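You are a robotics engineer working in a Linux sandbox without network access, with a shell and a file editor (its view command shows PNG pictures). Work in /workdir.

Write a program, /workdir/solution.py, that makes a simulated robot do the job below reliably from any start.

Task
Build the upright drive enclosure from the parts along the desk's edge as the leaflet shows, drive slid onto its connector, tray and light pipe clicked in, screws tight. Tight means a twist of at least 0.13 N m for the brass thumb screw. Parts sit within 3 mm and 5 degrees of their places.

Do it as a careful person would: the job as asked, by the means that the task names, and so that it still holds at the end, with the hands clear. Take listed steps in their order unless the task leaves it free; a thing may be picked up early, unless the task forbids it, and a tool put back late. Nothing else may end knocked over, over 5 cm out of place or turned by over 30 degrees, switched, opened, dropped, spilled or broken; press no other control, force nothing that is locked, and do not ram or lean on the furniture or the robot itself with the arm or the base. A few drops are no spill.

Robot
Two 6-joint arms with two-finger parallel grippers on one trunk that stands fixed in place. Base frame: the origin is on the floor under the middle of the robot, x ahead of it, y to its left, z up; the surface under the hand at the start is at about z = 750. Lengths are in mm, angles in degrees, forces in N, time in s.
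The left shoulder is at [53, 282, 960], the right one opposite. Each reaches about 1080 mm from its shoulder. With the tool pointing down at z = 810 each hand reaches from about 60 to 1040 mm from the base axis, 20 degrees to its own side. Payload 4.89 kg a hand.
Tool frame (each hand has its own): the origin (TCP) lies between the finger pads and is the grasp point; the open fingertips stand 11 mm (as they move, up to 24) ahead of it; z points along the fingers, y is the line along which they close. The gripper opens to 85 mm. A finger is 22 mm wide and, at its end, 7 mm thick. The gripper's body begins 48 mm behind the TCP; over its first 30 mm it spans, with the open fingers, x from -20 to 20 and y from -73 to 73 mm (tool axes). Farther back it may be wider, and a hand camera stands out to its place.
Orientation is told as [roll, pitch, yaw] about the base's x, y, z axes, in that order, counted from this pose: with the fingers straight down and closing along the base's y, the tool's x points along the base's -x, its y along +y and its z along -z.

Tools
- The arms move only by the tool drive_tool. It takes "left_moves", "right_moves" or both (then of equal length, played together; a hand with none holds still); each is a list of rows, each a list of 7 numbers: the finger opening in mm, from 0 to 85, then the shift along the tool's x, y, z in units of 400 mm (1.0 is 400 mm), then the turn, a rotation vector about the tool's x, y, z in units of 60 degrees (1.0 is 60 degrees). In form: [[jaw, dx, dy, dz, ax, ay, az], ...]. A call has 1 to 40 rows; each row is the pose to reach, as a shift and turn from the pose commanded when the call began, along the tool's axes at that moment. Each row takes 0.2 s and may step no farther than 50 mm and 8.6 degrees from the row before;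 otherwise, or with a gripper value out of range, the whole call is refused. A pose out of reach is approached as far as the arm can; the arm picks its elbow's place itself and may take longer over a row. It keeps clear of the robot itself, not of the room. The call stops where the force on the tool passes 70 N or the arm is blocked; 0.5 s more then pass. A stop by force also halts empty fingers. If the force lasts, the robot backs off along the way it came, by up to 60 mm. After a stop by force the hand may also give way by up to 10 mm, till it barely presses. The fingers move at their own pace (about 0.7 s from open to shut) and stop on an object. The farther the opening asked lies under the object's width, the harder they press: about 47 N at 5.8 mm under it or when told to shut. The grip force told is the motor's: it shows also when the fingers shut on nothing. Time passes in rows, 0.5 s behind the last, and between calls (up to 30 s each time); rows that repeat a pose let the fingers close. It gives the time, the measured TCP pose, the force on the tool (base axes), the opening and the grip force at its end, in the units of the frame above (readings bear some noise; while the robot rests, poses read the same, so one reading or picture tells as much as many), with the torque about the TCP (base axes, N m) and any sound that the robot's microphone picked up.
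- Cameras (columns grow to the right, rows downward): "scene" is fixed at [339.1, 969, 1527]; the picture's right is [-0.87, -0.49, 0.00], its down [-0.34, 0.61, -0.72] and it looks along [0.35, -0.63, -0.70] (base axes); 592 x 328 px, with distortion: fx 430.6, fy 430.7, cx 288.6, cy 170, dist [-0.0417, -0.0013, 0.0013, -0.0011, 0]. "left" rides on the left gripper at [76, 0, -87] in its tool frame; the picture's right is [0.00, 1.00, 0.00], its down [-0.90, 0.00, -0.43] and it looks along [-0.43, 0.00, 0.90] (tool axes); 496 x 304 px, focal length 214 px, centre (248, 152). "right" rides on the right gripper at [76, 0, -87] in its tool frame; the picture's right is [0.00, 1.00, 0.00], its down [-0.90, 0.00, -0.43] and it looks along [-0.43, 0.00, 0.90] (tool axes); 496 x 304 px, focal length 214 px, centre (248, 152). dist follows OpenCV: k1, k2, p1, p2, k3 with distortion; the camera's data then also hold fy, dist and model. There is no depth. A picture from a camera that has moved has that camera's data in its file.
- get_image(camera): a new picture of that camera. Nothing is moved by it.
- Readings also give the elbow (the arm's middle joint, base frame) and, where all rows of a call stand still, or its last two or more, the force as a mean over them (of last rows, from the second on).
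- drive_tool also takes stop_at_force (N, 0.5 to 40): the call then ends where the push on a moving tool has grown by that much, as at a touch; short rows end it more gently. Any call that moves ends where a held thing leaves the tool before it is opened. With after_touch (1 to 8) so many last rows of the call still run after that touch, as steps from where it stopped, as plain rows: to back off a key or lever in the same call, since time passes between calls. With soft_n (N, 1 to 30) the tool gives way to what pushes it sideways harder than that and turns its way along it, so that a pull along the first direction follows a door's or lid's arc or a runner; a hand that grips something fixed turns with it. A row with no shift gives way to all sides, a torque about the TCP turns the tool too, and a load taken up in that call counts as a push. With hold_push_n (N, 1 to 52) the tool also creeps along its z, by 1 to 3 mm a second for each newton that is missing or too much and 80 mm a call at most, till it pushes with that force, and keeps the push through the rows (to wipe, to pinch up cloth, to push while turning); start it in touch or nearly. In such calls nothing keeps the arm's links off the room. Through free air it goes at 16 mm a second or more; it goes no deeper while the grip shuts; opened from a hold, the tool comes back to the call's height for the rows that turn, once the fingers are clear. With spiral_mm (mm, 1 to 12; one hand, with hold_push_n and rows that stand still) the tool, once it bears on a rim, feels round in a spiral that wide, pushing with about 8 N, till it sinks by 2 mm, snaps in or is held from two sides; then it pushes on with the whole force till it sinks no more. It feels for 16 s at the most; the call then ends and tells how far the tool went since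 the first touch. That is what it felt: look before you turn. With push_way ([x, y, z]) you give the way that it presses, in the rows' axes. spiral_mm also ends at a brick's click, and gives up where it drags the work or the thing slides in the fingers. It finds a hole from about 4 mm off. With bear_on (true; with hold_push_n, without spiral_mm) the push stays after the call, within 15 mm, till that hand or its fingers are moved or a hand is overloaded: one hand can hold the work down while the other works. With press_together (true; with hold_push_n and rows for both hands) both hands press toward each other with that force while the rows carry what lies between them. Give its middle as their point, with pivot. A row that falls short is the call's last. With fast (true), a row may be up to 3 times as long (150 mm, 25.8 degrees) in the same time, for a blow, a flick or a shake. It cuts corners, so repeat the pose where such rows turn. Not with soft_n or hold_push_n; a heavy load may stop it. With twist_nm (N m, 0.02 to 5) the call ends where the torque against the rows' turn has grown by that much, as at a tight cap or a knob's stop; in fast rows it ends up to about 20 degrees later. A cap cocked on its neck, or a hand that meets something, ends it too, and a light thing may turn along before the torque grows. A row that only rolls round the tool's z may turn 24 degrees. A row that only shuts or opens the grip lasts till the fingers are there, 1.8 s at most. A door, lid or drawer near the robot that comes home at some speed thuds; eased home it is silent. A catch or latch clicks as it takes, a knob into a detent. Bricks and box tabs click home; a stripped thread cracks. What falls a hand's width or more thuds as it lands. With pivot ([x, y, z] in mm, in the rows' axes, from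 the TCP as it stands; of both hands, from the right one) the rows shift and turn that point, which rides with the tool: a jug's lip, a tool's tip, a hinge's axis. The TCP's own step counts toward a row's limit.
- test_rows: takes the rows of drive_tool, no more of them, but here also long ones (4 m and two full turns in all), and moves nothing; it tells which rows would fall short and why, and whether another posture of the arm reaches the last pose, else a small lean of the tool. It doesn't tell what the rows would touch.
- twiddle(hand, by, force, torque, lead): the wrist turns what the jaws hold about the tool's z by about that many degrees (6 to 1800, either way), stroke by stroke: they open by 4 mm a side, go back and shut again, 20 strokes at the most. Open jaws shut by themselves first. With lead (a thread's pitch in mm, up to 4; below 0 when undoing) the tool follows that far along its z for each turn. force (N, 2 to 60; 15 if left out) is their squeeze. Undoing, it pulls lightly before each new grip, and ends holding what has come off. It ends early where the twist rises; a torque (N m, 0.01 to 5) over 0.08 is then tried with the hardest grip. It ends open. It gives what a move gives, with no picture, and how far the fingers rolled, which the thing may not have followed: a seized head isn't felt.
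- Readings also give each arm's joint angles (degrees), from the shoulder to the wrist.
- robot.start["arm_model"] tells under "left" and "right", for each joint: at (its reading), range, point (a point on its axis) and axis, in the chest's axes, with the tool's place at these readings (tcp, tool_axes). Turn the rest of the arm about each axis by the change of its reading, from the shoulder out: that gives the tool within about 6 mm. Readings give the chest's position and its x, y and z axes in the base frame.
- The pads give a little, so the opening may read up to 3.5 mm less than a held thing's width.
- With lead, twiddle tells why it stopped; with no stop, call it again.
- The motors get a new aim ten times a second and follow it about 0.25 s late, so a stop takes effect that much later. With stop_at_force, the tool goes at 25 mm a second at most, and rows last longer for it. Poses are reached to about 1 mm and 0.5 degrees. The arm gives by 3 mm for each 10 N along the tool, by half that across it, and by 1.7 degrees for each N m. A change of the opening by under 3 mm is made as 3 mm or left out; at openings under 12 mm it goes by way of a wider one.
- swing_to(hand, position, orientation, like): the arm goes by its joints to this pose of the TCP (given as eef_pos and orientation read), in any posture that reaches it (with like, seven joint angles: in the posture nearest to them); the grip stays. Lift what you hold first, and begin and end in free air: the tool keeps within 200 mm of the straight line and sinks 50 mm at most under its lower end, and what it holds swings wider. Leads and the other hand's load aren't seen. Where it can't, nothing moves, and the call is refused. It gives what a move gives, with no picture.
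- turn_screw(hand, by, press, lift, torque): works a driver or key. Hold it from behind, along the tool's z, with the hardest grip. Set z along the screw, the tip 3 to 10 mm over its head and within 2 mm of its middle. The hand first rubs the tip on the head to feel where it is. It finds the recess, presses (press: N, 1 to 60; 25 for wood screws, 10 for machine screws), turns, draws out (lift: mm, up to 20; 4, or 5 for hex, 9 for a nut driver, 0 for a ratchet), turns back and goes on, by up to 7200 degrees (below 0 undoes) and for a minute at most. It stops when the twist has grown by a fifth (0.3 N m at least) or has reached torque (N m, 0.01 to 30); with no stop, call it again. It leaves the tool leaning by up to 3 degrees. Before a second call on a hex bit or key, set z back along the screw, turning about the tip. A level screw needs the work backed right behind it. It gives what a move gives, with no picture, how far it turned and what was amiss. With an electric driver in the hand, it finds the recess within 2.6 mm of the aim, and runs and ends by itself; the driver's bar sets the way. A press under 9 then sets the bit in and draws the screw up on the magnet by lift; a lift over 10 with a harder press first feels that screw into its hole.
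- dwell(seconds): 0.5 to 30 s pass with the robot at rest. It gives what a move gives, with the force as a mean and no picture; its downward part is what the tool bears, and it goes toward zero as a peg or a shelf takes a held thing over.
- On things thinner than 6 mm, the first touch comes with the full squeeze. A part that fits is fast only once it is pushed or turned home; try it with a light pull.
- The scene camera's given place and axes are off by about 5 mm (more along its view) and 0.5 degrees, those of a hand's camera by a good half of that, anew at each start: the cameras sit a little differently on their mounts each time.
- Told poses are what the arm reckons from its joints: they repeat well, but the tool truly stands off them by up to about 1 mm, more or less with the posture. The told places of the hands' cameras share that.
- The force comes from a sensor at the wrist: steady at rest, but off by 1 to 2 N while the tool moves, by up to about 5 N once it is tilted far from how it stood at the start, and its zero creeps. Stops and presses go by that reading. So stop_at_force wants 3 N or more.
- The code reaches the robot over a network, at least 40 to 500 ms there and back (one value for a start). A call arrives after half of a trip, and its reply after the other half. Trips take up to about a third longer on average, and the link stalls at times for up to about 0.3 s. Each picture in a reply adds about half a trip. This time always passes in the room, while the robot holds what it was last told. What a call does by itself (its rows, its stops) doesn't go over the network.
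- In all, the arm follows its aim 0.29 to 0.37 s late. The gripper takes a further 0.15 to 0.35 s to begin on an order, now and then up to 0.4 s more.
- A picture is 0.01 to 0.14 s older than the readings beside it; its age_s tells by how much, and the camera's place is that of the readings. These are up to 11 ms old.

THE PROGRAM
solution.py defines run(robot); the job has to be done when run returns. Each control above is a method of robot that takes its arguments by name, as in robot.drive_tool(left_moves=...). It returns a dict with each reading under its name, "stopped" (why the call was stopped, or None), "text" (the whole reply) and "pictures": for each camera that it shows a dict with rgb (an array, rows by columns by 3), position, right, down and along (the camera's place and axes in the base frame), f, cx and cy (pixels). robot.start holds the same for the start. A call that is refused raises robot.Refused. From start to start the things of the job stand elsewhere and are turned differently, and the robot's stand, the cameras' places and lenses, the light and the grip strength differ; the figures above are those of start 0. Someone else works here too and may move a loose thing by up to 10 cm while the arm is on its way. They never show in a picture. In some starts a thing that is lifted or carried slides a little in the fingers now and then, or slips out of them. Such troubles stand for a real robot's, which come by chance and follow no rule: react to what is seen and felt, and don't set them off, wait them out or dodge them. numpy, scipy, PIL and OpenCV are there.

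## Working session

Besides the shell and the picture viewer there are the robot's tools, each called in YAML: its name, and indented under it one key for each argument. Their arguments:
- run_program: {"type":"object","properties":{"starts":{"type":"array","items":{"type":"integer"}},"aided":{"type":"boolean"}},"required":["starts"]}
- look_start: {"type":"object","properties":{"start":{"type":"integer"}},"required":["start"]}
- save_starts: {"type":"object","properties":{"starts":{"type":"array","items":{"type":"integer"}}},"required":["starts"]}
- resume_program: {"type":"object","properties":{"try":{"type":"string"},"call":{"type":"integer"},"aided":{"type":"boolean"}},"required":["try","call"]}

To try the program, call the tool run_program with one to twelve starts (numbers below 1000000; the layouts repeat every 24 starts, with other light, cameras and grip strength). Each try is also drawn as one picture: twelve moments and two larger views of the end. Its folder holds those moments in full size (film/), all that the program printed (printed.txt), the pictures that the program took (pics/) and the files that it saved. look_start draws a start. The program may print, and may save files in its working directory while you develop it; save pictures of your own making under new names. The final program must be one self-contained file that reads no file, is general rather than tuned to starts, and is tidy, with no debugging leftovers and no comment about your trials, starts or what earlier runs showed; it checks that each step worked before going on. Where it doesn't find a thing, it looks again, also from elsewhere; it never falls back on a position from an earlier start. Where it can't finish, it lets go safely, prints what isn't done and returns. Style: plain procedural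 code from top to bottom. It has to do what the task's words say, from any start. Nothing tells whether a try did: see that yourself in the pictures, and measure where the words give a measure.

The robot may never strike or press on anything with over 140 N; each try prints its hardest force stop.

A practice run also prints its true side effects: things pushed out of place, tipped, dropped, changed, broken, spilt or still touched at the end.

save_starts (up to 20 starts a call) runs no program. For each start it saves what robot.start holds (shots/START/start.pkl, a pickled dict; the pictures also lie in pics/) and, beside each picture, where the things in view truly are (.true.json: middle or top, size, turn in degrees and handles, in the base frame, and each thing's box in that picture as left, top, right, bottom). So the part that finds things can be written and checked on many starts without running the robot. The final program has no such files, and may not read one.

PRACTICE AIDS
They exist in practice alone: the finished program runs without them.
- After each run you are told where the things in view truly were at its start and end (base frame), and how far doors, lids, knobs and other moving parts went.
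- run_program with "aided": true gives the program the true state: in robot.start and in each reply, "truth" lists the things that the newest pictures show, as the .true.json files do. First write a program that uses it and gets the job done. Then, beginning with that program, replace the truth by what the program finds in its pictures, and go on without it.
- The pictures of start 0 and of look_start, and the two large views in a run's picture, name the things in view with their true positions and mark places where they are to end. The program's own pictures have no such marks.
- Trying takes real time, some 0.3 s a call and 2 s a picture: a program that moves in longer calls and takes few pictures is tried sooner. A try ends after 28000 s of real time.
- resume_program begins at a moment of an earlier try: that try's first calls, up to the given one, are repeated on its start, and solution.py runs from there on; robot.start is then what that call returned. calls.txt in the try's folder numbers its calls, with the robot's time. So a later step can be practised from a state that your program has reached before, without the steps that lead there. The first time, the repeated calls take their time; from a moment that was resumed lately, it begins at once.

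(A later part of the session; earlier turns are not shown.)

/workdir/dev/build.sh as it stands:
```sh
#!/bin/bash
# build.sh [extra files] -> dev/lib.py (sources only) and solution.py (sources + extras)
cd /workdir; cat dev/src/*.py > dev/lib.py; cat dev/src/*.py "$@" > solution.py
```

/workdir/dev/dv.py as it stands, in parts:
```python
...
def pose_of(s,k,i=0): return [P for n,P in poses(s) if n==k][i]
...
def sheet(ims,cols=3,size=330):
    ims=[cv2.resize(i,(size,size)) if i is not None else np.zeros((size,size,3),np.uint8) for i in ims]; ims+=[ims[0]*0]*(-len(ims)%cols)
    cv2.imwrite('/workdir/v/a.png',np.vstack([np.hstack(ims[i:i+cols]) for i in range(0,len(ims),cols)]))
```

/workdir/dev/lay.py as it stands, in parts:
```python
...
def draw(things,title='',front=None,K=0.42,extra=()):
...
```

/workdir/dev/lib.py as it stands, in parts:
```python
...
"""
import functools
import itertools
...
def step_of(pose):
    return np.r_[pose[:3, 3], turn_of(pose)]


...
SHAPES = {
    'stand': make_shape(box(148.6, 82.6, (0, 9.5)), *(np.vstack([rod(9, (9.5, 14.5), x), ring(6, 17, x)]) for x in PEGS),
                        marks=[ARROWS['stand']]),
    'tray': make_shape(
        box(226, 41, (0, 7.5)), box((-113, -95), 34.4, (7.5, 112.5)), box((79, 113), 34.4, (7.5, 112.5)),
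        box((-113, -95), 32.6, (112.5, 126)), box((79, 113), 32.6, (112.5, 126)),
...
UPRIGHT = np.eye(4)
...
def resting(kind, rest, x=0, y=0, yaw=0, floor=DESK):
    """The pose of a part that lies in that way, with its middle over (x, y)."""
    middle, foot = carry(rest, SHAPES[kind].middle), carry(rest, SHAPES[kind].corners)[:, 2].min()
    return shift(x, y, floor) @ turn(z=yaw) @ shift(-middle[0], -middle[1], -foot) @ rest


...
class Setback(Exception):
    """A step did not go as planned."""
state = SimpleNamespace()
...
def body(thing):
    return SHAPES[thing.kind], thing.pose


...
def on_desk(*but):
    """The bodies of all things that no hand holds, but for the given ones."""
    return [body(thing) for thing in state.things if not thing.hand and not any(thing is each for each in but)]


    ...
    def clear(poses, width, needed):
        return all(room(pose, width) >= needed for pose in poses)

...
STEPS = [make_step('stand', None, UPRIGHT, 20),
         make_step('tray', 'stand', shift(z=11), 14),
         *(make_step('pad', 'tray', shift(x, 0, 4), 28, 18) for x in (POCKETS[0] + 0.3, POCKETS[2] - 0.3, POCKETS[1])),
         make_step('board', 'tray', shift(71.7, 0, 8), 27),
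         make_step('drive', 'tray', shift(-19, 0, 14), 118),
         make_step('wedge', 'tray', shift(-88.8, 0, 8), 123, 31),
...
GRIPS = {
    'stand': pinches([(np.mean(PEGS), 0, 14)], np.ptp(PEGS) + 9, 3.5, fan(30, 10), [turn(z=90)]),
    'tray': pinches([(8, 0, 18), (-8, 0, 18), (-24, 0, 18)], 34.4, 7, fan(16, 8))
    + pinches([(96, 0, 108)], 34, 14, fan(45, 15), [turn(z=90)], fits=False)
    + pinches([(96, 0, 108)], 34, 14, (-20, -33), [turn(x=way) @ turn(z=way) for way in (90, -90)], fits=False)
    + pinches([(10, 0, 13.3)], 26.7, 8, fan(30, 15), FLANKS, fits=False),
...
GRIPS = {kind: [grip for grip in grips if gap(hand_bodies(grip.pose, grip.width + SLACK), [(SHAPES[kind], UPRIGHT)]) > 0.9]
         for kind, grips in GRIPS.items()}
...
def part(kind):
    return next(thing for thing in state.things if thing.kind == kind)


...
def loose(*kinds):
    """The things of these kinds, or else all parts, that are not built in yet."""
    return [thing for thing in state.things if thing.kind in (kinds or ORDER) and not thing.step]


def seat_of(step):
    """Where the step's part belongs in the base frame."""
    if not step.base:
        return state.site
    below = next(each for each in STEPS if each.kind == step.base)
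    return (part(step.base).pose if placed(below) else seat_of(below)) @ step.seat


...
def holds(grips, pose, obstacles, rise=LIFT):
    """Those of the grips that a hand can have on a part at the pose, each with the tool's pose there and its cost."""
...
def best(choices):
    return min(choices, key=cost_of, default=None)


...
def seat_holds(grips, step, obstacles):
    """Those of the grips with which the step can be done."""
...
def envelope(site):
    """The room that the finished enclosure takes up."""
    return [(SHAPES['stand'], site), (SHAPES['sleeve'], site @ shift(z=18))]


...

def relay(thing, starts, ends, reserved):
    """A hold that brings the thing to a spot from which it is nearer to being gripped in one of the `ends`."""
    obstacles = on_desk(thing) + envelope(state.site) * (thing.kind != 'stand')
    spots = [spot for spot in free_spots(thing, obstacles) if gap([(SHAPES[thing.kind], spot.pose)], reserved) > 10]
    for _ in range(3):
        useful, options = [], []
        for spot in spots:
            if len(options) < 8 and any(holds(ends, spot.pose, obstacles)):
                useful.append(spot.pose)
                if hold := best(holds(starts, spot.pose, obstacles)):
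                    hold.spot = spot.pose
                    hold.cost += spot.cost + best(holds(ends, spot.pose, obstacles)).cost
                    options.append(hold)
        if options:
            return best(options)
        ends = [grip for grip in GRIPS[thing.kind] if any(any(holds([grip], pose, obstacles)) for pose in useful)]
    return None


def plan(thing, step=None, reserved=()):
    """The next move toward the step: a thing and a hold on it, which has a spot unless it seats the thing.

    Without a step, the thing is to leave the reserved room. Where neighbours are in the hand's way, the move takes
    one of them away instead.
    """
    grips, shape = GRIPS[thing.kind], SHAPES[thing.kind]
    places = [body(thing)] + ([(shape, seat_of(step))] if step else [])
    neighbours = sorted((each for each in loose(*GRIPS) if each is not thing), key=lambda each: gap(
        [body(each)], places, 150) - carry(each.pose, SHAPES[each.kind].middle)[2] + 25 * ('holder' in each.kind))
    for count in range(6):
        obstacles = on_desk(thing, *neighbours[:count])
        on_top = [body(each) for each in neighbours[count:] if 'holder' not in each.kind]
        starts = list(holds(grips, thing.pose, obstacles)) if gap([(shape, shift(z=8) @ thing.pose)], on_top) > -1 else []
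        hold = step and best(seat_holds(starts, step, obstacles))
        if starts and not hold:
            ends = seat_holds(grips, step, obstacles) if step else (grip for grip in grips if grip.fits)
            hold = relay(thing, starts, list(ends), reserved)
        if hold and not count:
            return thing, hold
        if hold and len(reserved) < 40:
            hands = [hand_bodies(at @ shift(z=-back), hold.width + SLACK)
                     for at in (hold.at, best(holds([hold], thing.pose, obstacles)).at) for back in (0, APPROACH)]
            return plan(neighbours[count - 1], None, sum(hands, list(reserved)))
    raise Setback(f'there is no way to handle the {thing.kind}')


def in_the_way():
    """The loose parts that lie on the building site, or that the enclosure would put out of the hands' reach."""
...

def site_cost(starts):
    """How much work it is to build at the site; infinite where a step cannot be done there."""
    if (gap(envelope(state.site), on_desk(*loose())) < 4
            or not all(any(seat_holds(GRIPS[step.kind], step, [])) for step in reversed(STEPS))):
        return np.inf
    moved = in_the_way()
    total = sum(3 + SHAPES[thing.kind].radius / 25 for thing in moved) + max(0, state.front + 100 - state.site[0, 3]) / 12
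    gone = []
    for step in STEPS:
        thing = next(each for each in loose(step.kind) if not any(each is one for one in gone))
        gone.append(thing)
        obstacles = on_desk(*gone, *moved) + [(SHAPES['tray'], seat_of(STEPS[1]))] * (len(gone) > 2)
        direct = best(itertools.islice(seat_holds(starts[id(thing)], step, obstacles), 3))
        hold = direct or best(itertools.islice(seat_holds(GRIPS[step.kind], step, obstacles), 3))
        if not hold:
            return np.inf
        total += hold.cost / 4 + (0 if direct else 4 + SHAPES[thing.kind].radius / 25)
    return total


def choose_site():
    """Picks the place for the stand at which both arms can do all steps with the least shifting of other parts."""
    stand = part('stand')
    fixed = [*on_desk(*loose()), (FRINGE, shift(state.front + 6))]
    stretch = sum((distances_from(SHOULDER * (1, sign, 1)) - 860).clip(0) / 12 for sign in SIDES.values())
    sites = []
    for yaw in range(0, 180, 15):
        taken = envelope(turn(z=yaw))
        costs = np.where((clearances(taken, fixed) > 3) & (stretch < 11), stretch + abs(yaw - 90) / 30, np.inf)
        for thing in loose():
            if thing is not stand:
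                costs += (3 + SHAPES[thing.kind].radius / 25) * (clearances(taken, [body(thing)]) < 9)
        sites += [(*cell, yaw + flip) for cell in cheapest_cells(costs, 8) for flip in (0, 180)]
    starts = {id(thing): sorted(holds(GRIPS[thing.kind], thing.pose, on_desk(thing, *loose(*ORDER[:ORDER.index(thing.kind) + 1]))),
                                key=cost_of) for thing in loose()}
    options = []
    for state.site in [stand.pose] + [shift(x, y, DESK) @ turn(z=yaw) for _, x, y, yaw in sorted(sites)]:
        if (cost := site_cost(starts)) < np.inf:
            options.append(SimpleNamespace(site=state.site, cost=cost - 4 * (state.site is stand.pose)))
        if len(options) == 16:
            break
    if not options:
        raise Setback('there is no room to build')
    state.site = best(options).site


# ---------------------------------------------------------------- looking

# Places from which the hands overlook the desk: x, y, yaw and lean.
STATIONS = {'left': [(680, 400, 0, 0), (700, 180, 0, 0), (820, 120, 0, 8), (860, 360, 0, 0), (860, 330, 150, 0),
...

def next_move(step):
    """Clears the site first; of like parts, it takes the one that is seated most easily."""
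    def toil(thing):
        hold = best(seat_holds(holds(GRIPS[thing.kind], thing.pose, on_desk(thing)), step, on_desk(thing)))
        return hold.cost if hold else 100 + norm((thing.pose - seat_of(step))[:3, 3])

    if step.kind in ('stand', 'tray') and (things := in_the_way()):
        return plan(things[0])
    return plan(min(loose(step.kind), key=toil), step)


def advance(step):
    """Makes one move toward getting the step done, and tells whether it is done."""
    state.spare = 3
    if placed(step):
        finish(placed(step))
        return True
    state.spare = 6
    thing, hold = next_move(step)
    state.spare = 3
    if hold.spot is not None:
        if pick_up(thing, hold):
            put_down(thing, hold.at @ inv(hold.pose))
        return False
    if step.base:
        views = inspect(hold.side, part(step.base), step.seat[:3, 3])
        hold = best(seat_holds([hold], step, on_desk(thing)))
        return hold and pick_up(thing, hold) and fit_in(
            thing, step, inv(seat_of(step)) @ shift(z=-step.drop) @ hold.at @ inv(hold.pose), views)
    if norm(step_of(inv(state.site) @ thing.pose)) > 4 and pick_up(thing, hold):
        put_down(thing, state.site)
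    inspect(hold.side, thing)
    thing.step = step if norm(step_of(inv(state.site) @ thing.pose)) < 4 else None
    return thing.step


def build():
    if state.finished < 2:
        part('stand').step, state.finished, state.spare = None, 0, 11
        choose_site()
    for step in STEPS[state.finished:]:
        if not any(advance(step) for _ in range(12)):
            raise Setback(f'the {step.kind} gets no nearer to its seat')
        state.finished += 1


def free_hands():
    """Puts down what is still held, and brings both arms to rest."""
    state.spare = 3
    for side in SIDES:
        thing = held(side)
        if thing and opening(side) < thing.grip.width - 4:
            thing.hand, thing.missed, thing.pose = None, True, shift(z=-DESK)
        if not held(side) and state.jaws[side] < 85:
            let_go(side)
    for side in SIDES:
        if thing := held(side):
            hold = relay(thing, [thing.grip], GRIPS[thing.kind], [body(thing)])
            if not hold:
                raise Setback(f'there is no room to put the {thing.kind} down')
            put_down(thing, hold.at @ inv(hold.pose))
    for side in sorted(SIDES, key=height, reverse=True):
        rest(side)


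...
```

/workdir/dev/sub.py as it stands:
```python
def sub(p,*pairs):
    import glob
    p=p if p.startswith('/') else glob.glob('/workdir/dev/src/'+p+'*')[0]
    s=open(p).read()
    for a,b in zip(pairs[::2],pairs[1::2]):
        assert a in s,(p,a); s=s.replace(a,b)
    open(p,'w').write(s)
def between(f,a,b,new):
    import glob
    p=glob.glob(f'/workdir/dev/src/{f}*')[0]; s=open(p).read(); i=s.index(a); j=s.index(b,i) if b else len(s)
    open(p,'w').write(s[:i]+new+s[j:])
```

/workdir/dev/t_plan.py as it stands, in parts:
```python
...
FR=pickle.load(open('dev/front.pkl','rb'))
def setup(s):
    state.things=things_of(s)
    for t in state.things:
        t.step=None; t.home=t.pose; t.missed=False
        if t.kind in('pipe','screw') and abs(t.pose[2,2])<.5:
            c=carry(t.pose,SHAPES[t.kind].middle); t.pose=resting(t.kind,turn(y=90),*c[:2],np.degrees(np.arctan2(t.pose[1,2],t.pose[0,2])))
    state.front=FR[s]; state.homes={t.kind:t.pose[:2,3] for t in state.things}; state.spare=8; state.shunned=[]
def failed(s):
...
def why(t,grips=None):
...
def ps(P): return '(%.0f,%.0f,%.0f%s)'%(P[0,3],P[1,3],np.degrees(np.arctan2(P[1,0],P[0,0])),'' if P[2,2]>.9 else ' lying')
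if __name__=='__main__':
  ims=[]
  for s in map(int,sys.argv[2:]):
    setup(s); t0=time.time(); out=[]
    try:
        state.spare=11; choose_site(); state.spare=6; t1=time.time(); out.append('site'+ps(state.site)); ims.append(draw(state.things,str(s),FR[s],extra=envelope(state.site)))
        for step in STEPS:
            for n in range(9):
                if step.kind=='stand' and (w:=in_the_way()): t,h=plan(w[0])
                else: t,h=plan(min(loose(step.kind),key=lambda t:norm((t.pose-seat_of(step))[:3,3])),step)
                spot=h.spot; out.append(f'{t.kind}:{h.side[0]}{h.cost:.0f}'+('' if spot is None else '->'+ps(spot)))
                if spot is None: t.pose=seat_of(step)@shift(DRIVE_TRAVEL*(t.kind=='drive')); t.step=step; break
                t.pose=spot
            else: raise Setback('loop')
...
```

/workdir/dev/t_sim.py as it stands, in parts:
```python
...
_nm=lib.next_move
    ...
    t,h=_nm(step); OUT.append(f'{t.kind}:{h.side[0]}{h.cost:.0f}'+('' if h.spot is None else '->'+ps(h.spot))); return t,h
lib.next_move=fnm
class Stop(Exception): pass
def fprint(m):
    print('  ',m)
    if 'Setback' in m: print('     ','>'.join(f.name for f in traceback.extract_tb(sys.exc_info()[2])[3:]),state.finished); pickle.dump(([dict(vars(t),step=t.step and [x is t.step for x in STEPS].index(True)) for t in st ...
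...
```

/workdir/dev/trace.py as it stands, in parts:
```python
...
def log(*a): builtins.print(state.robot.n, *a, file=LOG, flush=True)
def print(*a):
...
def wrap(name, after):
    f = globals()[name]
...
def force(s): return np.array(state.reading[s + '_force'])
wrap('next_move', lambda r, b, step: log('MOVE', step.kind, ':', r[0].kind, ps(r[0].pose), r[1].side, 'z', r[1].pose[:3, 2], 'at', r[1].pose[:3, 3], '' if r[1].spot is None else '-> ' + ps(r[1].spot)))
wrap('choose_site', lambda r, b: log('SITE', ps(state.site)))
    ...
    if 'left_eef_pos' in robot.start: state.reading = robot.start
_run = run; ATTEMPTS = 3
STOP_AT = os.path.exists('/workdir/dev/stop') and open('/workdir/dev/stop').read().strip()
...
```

```bash
cd /workdir && cat > /tmp/q.py <<'E'
from t_plan import *
ims=[]
for s in 6,7:
    setup(s); ims.append(draw(state.things,str(s),FR[s],K=0.6))
    failed(s); ims.append(draw(state.things,str(s),FR[s],K=0.6,extra=envelope(state.site)))
    t=part('tray' if s==6 else 'rail'); print(s,ps(t.pose)); why(t)
sheet(ims,'v/a.png',2)
E
dev/py /tmp/q.py | cut -c1-200 | head -50
```

```text
6 (862,-573,-169 lying)
   right False [ 0.17 -0.86 -0.47] [ 0.09 -0.47  0.88] desk -10 [('board', -25), ('wedge', -18)]
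   right False [ 0.14 -0.71 -0.69] [-0.13  0.67 -0.73] desk -18 []
   right False [ 0.14 -0.71 -0.69] [ 0.13 -0.67  0.73] desk 12 [('board', -20), ('wedge', 1)]
   right False [ 0.07 -0.36 -0.93] [ 0.18 -0.91  0.37] desk 12 []
   right False [ 0.07 -0.36 -0.93] [-0.18  0.91 -0.37] desk 12 [('board', -15)]
   right False [ 0.11 -0.56 -0.82] [ 0.16 -0.81  0.57] desk 12 [('board', -9)]
   right False [ 0.11 -0.56 -0.82] [-0.16  0.81 -0.57] desk 10 [('board', -12), ('wedge', -2)]
   right False [ 0.01 -0.03 -1.  ] [0.98 0.19 0.  ] desk 12 []
   right False [ 0.01 -0.03 -1.  ] [-0.98 -0.19 -0.  ] desk 12 []
   right False [ 0.26  0.02 -0.97] [0.95 0.19 0.26] desk 12 []
   right False [ 0.26  0.02 -0.97] [-0.95 -0.19 -0.26] desk 12 []
   right False [-0.25 -0.08 -0.97] [ 0.95  0.18 -0.26] desk 12 []
   right False [-0.25 -0.08 -0.97] [-0.95 -0.18  0.26] desk 12 []
   right False [ 0.5   0.07 -0.87] [0.85 0.18 0.5 ] desk 12 []
   right False [ 0.5   0.07 -0.87] [-0.85 -0.18 -0.5 ] desk 12 []
7 (774,53,-88)
   left True [ 0.02  0.   -1.  ] [-0.03  1.    0.  ] desk 12 [('rail holder', -4)]
   left True [ 0.02  0.   -1.  ] [ 0.03 -1.   -0.  ] desk 12 [('rail holder', -4)]
   right True [ 0.02  0.   -1.  ] [-0.03  1.    0.  ] desk 12 [('rail holder', -4)]
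   right True [ 0.02  0.   -1.  ] [ 0.03 -1.   -0.  ] desk 12 [('rail holder', -4)]
   left True [ 0.02  0.   -1.  ] [ 0.03 -1.   -0.  ] desk 12 [('rail holder', -4)]
   left True [ 0.02  0.   -1.  ] [-0.03  1.    0.  ] desk 12 [('rail holder', -4)]
   right True [ 0.02  0.   -1.  ] [ 0.03 -1.   -0.  ] desk 12 [('rail holder', -4)]
   right True [ 0.02  0.   -1.  ] [-0.03  1.    0.  ] desk 12 [('rail holder', -4)]
   left True [ 0.02  0.   -1.  ] [-0.03  1.    0.  ] desk 12 [('drive', 1), ('rail holder', -4)]
   left True [ 0.02  0.   -1.  ] [ 0.03 -1.   -0.  ] desk 12 [('board', 1), ('rail holder', -4)]
   right True [ 0.02  0.   -1.  ] [-0.03  1.    0.  ] desk 12 [('drive', 1), ('rail holder', -4)]
   right True [ 0.02  0.   -1.  ] [ 0.03 -1.   -0.  ] desk 12 [('board', 1), ('rail holder', -4)]
   left True [ 0.02  0.   -1.  ] [ 0.03 -1.   -0.  ] desk 12 [('drive', 1), ('rail holder', -4)]
   left True [ 0.02  0.   -1.  ] [-0.03  1.    0.  ] desk 12 [('board', 1), ('rail holder', -4)]
   right True [ 0.02  0.   -1.  ] [ 0.03 -1.   -0.  ] desk 12 [('drive', 1), ('rail holder', -4)]
   right True [ 0.02  0.   -1.  ] [-0.03  1.    0.  ] desk 12 [('board', 1), ('rail holder', -4)]
   left True [ 0.01  0.26 -0.96] [-0.04  0.96  0.26] desk 12 [('drive', 1), ('rail holder', -4)]
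   left True [ 0.03 -0.25 -0.97] [ 0.02 -0.97  0.25] desk 12 [('board', 1), ('rail holder', -4)]
   right True [ 0.01  0.26 -0.96] [-0.04  0.96  0.26] desk 12 [('drive', 1), ('rail holder', -4)]
   right True [ 0.03 -0.25 -0.97] [ 0.02 -0.97  0.25] desk 12 [('board', 1), ('rail holder', -4)]
   left True [ 0.01  0.26 -0.96] [ 0.04 -0.96 -0.26] desk 12 [('drive', 1), ('rail holder', -4)]
   left True [ 0.03 -0.25 -0.97] [-0.02  0.97 -0.25] desk 12 [('board', 1), ('rail holder', -4)]
   right True [ 0.01  0.26 -0.96] [ 0.04 -0.96 -0.26] desk 12 [('drive', 1), ('rail holder', -4)]
   right True [ 0.03 -0.25 -0.97] [-0.02  0.97 -0.25] desk 12 [('board', 1), ('rail holder', -4)]
   left True [ 0.03 -0.25 -0.97] [-0.02  0.97 -0.25] desk 12 [('board', 1), ('rail holder', -4)]
   left True [ 0.01  0.26 -0.96] [ 0.04 -0.96 -0.26] desk 12 [('drive', 1), ('rail holder', -4)]
   right True [ 0.03 -0.25 -0.97] [-0.02  0.97 -0.25] desk 12 [('board', 1), ('rail holder', -4)]
   right True [ 0.01  0.26 -0.96] [ 0.04 -0.96 -0.26] desk 12 [('drive', 1), ('rail holder', -4)]
   left True [ 0.03 -0.25 -0.97] [ 0.02 -0.97  0.25] desk 12 [('board', 1), ('rail holder', -4)]
   left True [ 0.01  0.26 -0.96] [-0.04  0.96  0.26] desk 12 [('drive', 1), ('rail holder', -4)]
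   right True [ 0.03 -0.25 -0.97] [ 0.02 -0.97  0.25] desk 12 [('board', 1), ('rail holder', -4)]
   right True [ 0.01  0.26 -0.96] [-0.04  0.96  0.26] desk 12 [('drive', 1), ('rail holder', -4)]
   left True [ 0.01  0.26 -0.96] [-0.04  0.96  0.26] desk 12 [('drive', 0), ('rail holder', -4)]
```

View /workdir/v/a.png

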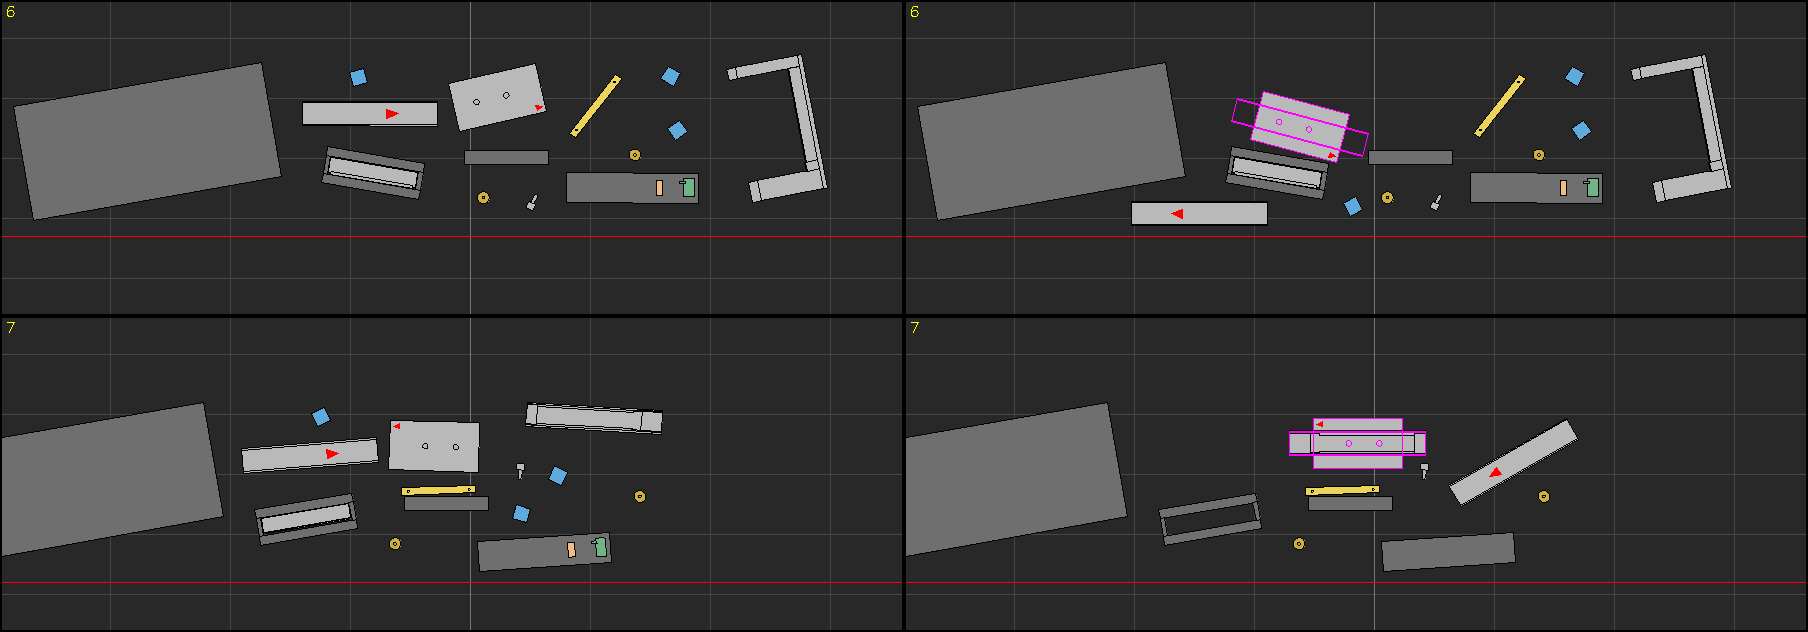

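```bash
cd /workdir && cat > /tmp/q.py <<'E'
from t_plan import *
for s in range(24):
    r=pose_of(s,'rail'); h=pose_of(s,'rail holder'); rel=inv(h)@r
    t=[t for t in TRUTH[s] if t['name']=='drive rail'][0]
    print(s,step_of(rel).round(1),t['foot_top_z'],t['tilt'])
print([t for t in TRUTH[7] if t['name']=='rail holder'])
E
dev/py /tmp/q.py | cut -c1-250
```

```text
0 [-53.8 -49.2   3.4  -0.2  -0.2 -17.9] [750.0, 764.0] 0
1 [ 0.4  0.1 12.5 -0.  -1.6  0.2] [756.0, 770.0] 0
2 [ 22.7 -66.8   4.6  -0.2   2.5 178.7] [750.0, 764.0] 0
3 [  -9.9  -37.2    4.5  -13.7  119.9 -120.9] [750.0, 762.0] 90
4 [ 0.  -0.9 12.3 -3.  -0.5 -0.1] [756.0, 770.0] 0
5 [ 0.4 -0.8 10.6 -0.4  0.1 -0.1] [756.0, 770.0] 0
6 [148.4  85.6   2.    0.1   1.3  52. ] [750.0, 764.0] 0
7 [-13.4  22.3   3.1   2.   -0.    1.8] [750.0, 764.0] 0
8 [-0.3 -0.6 10.9 -1.5  0.4  0.1] [756.0, 770.0] 0
9 [-0.5 -0.6 10.8  0.3  0.3 -0. ] [756.0, 770.0] 0
10 [ 150.8  -81.3    1.6   -0.2    0.6 -171.5] [750.0, 764.0] 0
11 [21.8 -0.1 10.2  1.  -0.3 18.5] [756.0, 770.0] 0
12 [-189.4  147.2    7.1    2.1    0.3    0.9] [750.0, 764.0] 0
13 [  5.9 -54.5   1.5   0.1  -1.5 179.7] [750.0, 764.0] 0
14 [ 0.8 -0.3 11.3  0.6 -0.6 -0.1] [756.0, 770.0] 0
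15 [-274.8  -95.6    5.3   -1.    -0.1    3.8] [750.0, 764.0] 0
16 [-50.6 -73.    6.1 -55.8 -86.6  89.6] [750.0, 762.0] 90
17 [-127.3   22.5    2.7   -1.4    2.8   88.1] [750.0, 764.0] 0
18 [175.8 136.6   3.3   1.9   0.3  15.9] [750.0, 764.0] 0
19 [-57.3 -63.5   2.8  -0.1  -0.3 -12.4] [750.0, 764.0] 0
20 [ 0.4 -1.3 11.2 -2.6  0.1 -0. ] [756.0, 770.0] 0
21 [ 137.8  -99.7    5.9   -0.6   -1.6 -174.1] [750.0, 764.0] 0
22 [ 53.1 124.1   6.3   1.8  -0.1  73.2] [750.0, 764.0] 0
23 [ 82.4 117.    2.1  -1.    0.   94. ] [750.0, 764.0] 0
[{'name': 'rail holder', 'centre': [752.0, 40.0, 755.0], 'size': [140.0, 24.0, 10.0], 'yaw': -90.0, 'tilt': 0, 'foot_top_z': [750.0, 760.0]}]
```

```bash
cd /workdir && cat > /tmp/e.py <<'E'
from sub import sub, between
sub('60','''def relay(thing, starts, ends, reserved):
    """A hold that brings the thing to a spot from which it is nearer to being gripped in one of the `ends`."""
    obstacles = on_desk(thing) + envelope(state.site) * (thing.kind != 'stand')
''','''def relay(thing, starts, ends, obstacles, reserved):
    """A hold that brings the thing to a spot from which it is nearer to being gripped in one of the `ends`."""
    obstacles = obstacles + envelope(state.site) * (thing.kind != 'stand')
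''',"relay(thing, starts, list(ends), reserved)","relay(thing, starts, list(ends), obstacles, reserved)",
"return plan(neighbours[count - 1], None, sum(hands, list(reserved)))","return plan(neighbours[count - 1], None, sum(hands, [*reserved, (shape, hold.at @ inv(hold.pose))]))",
"def site_cost(starts):",'''def next_move(step):
    """Clears the site first; of like parts, it takes the one that is seated most easily."""
    def toil(thing):
        hold = best(seat_holds(holds(GRIPS[thing.kind], thing.pose, on_desk(thing)), step, on_desk(thing)))
        return hold.cost if hold else 100 + norm((thing.pose - seat_of(step))[:3, 3])

    if step.kind in ('stand', 'tray') and (things := in_the_way()):
        return plan(things[0])
    return plan(min(loose(step.kind), key=toil), step)


def rehearse():
    """Plays the whole job through in thought. Gives how much work it is; infinite where it gets stuck."""
    real, total, steps = state.things, 0, list(STEPS)
    state.things = [SimpleNamespace(**vars(thing)) for thing in real]
    with contextlib.suppress(Setback):
        while steps and total < 500:
            thing, hold = next_move(steps[0])
            pose = seat_of(steps[0]) if hold.spot is None else hold.spot
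            total += (hold.cost / 4 + 3 + SHAPES[thing.kind].radius / 25) * (pose is not thing.pose)
            thing.pose, thing.step = pose, steps.pop(0) if hold.spot is None else None
    state.things = real
    return np.inf if steps else total


def site_cost(starts):''',
'"""How much work it is to build at the site; infinite where a step cannot be done there."""','"""Roughly how much work it is to build at the site; infinite where a step cannot be done there."""',
'''    if not options:
        raise Setback('there is no room to build')
    state.site = best(options).site
''','''    if not options:
        raise Setback('there is no room to build')
    state.spare, rehearsed = 8, []
    for state.site in (option.site for option in sorted(options, key=cost_of) if len(rehearsed) < 3):
        if (cost := rehearse()) < np.inf:
            rehearsed.append(SimpleNamespace(site=state.site, cost=cost))
    state.site = best(rehearsed or options).site
''','''    stand = part('stand')
    fixed''','''    stand, state.spare = part('stand'), 11
    fixed''')
between('80','def next_move','def advance','')
sub('80',"relay(thing, [thing.grip], GRIPS[thing.kind], [body(thing)])","relay(thing, [thing.grip], GRIPS[thing.kind], on_desk(), [body(thing)])",
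"part('stand').step, state.finished, state.spare = None, 0, 11","part('stand').step, state.finished = None, 0")
sub('10','import functools','import contextlib\nimport functools')
s=open('dev/t_plan.py').read(); i=s.index("if __name__")
s=s[:i].replace("    state.front=FR[s]","        if t.kind=='rail' and t.pose[2,2]>.9: t.pose=resting('rail',UPRIGHT,*t.pose[:2,3],np.degrees(np.arctan2(t.pose[1,0],t.pose[0,0])),750 if t.pose[2,3]<758.5 else 756)\n        if 'holder' in t.kind: t.pose=resting(t.kind,UPRIGHT,*t.pose[:2,3],np.degrees(np.arctan2(t.pose[1,0],t.pose[0,0])))\n    state.front=FR[s]")+'''
if __name__=='__main__':
  OUT=[]; _nm=lib.next_move; _re=lib.rehearse
  def fnm(step):
    try: t,h=_nm(step)
    except Setback as e: OUT.append('!!'+str(e)[-14:]); raise
    if h.spot is not None: OUT.append(t.kind)
    return t,h
  def fre():
    t0=time.time(); OUT.clear(); c=_re(); print(' ',s,ps(state.site),'%.0f'%c,*OUT,'%.0fs'%(time.time()-t0),flush=True); return c
  lib.next_move=fnm; lib.rehearse=fre
  for s in map(int,sys.argv[1:]): setup(s); choose_site()
'''
open('dev/t_plan.py','w').write(s)
sub('/workdir/dev/t_sim.py',"lib.next_move=fnm","lib.next_move=fnm\n_cs=lib.choose_site\ndef fcs(): _cs(); OUT.clear()\nlib.choose_site=fcs")
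E
dev/py /tmp/e.py; (dev/py dev/t_plan.py 6 0 10 > /tmp/a.txt 2>&1 &  dev/py dev/t_plan.py 7 16 23 > /tmp/b.txt 2>&1; wait); cut -c1-230 /tmp/a.txt /tmp/b.txt | head -60
```

```text
  6 (852,124,-105) 257 sleeve pad stand rail holder sleeve tray pad pad sleeve screw 33s
  6 (852,124,75) 240 sleeve pad stand rail holder sleeve tray pad board screw 29s
  0 (860,-40,-90) 175 screw tray sleeve screw pipe 19s
  0 (724,4,-90) 179 pad rail tray sleeve screw pipe 21s
  0 (724,4,90) 181 pad rail tray sleeve screw pipe 22s
  10 (820,-32,-90) 177 screw pad tray tray sleeve screw 39s
  10 (820,36,-90) 161 pad tray tray screw screw 33s
  10 (816,20,-75) 162 pad tray tray screw screw 33s
  7 (828,24,105) 139 rail sleeve pipe 15s
  7 (852,28,90) 141 rail sleeve pipe 15s
  7 (828,24,-75) 156 rail sleeve sleeve pipe 16s
  16 (840,-60,90) 224 screw tray pad pad pad sleeve rail sleeve pipe 31s
  16 (840,-64,90) 224 screw tray pad pad pad sleeve rail sleeve pipe 31s
  16 (876,0,90) 198 tray pad sleeve rail sleeve screw 21s
  23 (820,148,-75) 161 tray sleeve screw screw 16s
  23 (852,164,-90) 162 tray sleeve screw screw 15s
  23 (868,136,-105) 161 tray sleeve screw screw 15s
```

```bash
cd /workdir && sed -i 's/_run = run; ATTEMPTS = 3/_run = run; ATTEMPTS = 4/' dev/trace.py && python3 - <<'E'
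import sys; sys.path.insert(0,'dev')
from sub import sub
sub('/workdir/dev/trace.py',"wrap('next_move', lambda r, b, step: log(","REH = []\n_rehearse = rehearse\ndef rehearse():\n    REH.append(1); r = _rehearse(); REH.clear(); log('REHEARSE', ps(state.site), r); return r\nwrap('next_move', lambda r, b, step: REH or log(")
E
rm -f dev/resume dev/stop; dev/build.sh dev/trace.py; df -h /workdir | tail -1; du -sh runs; (for i in $(seq 1 200); do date; free -m | sed -n 2p; uptime; sleep 60; done > /tmp/mon.txt 2>&1 &)
```

```text
/dev/vda        252G  3.5G   78G   5% /
1.8G	runs
```

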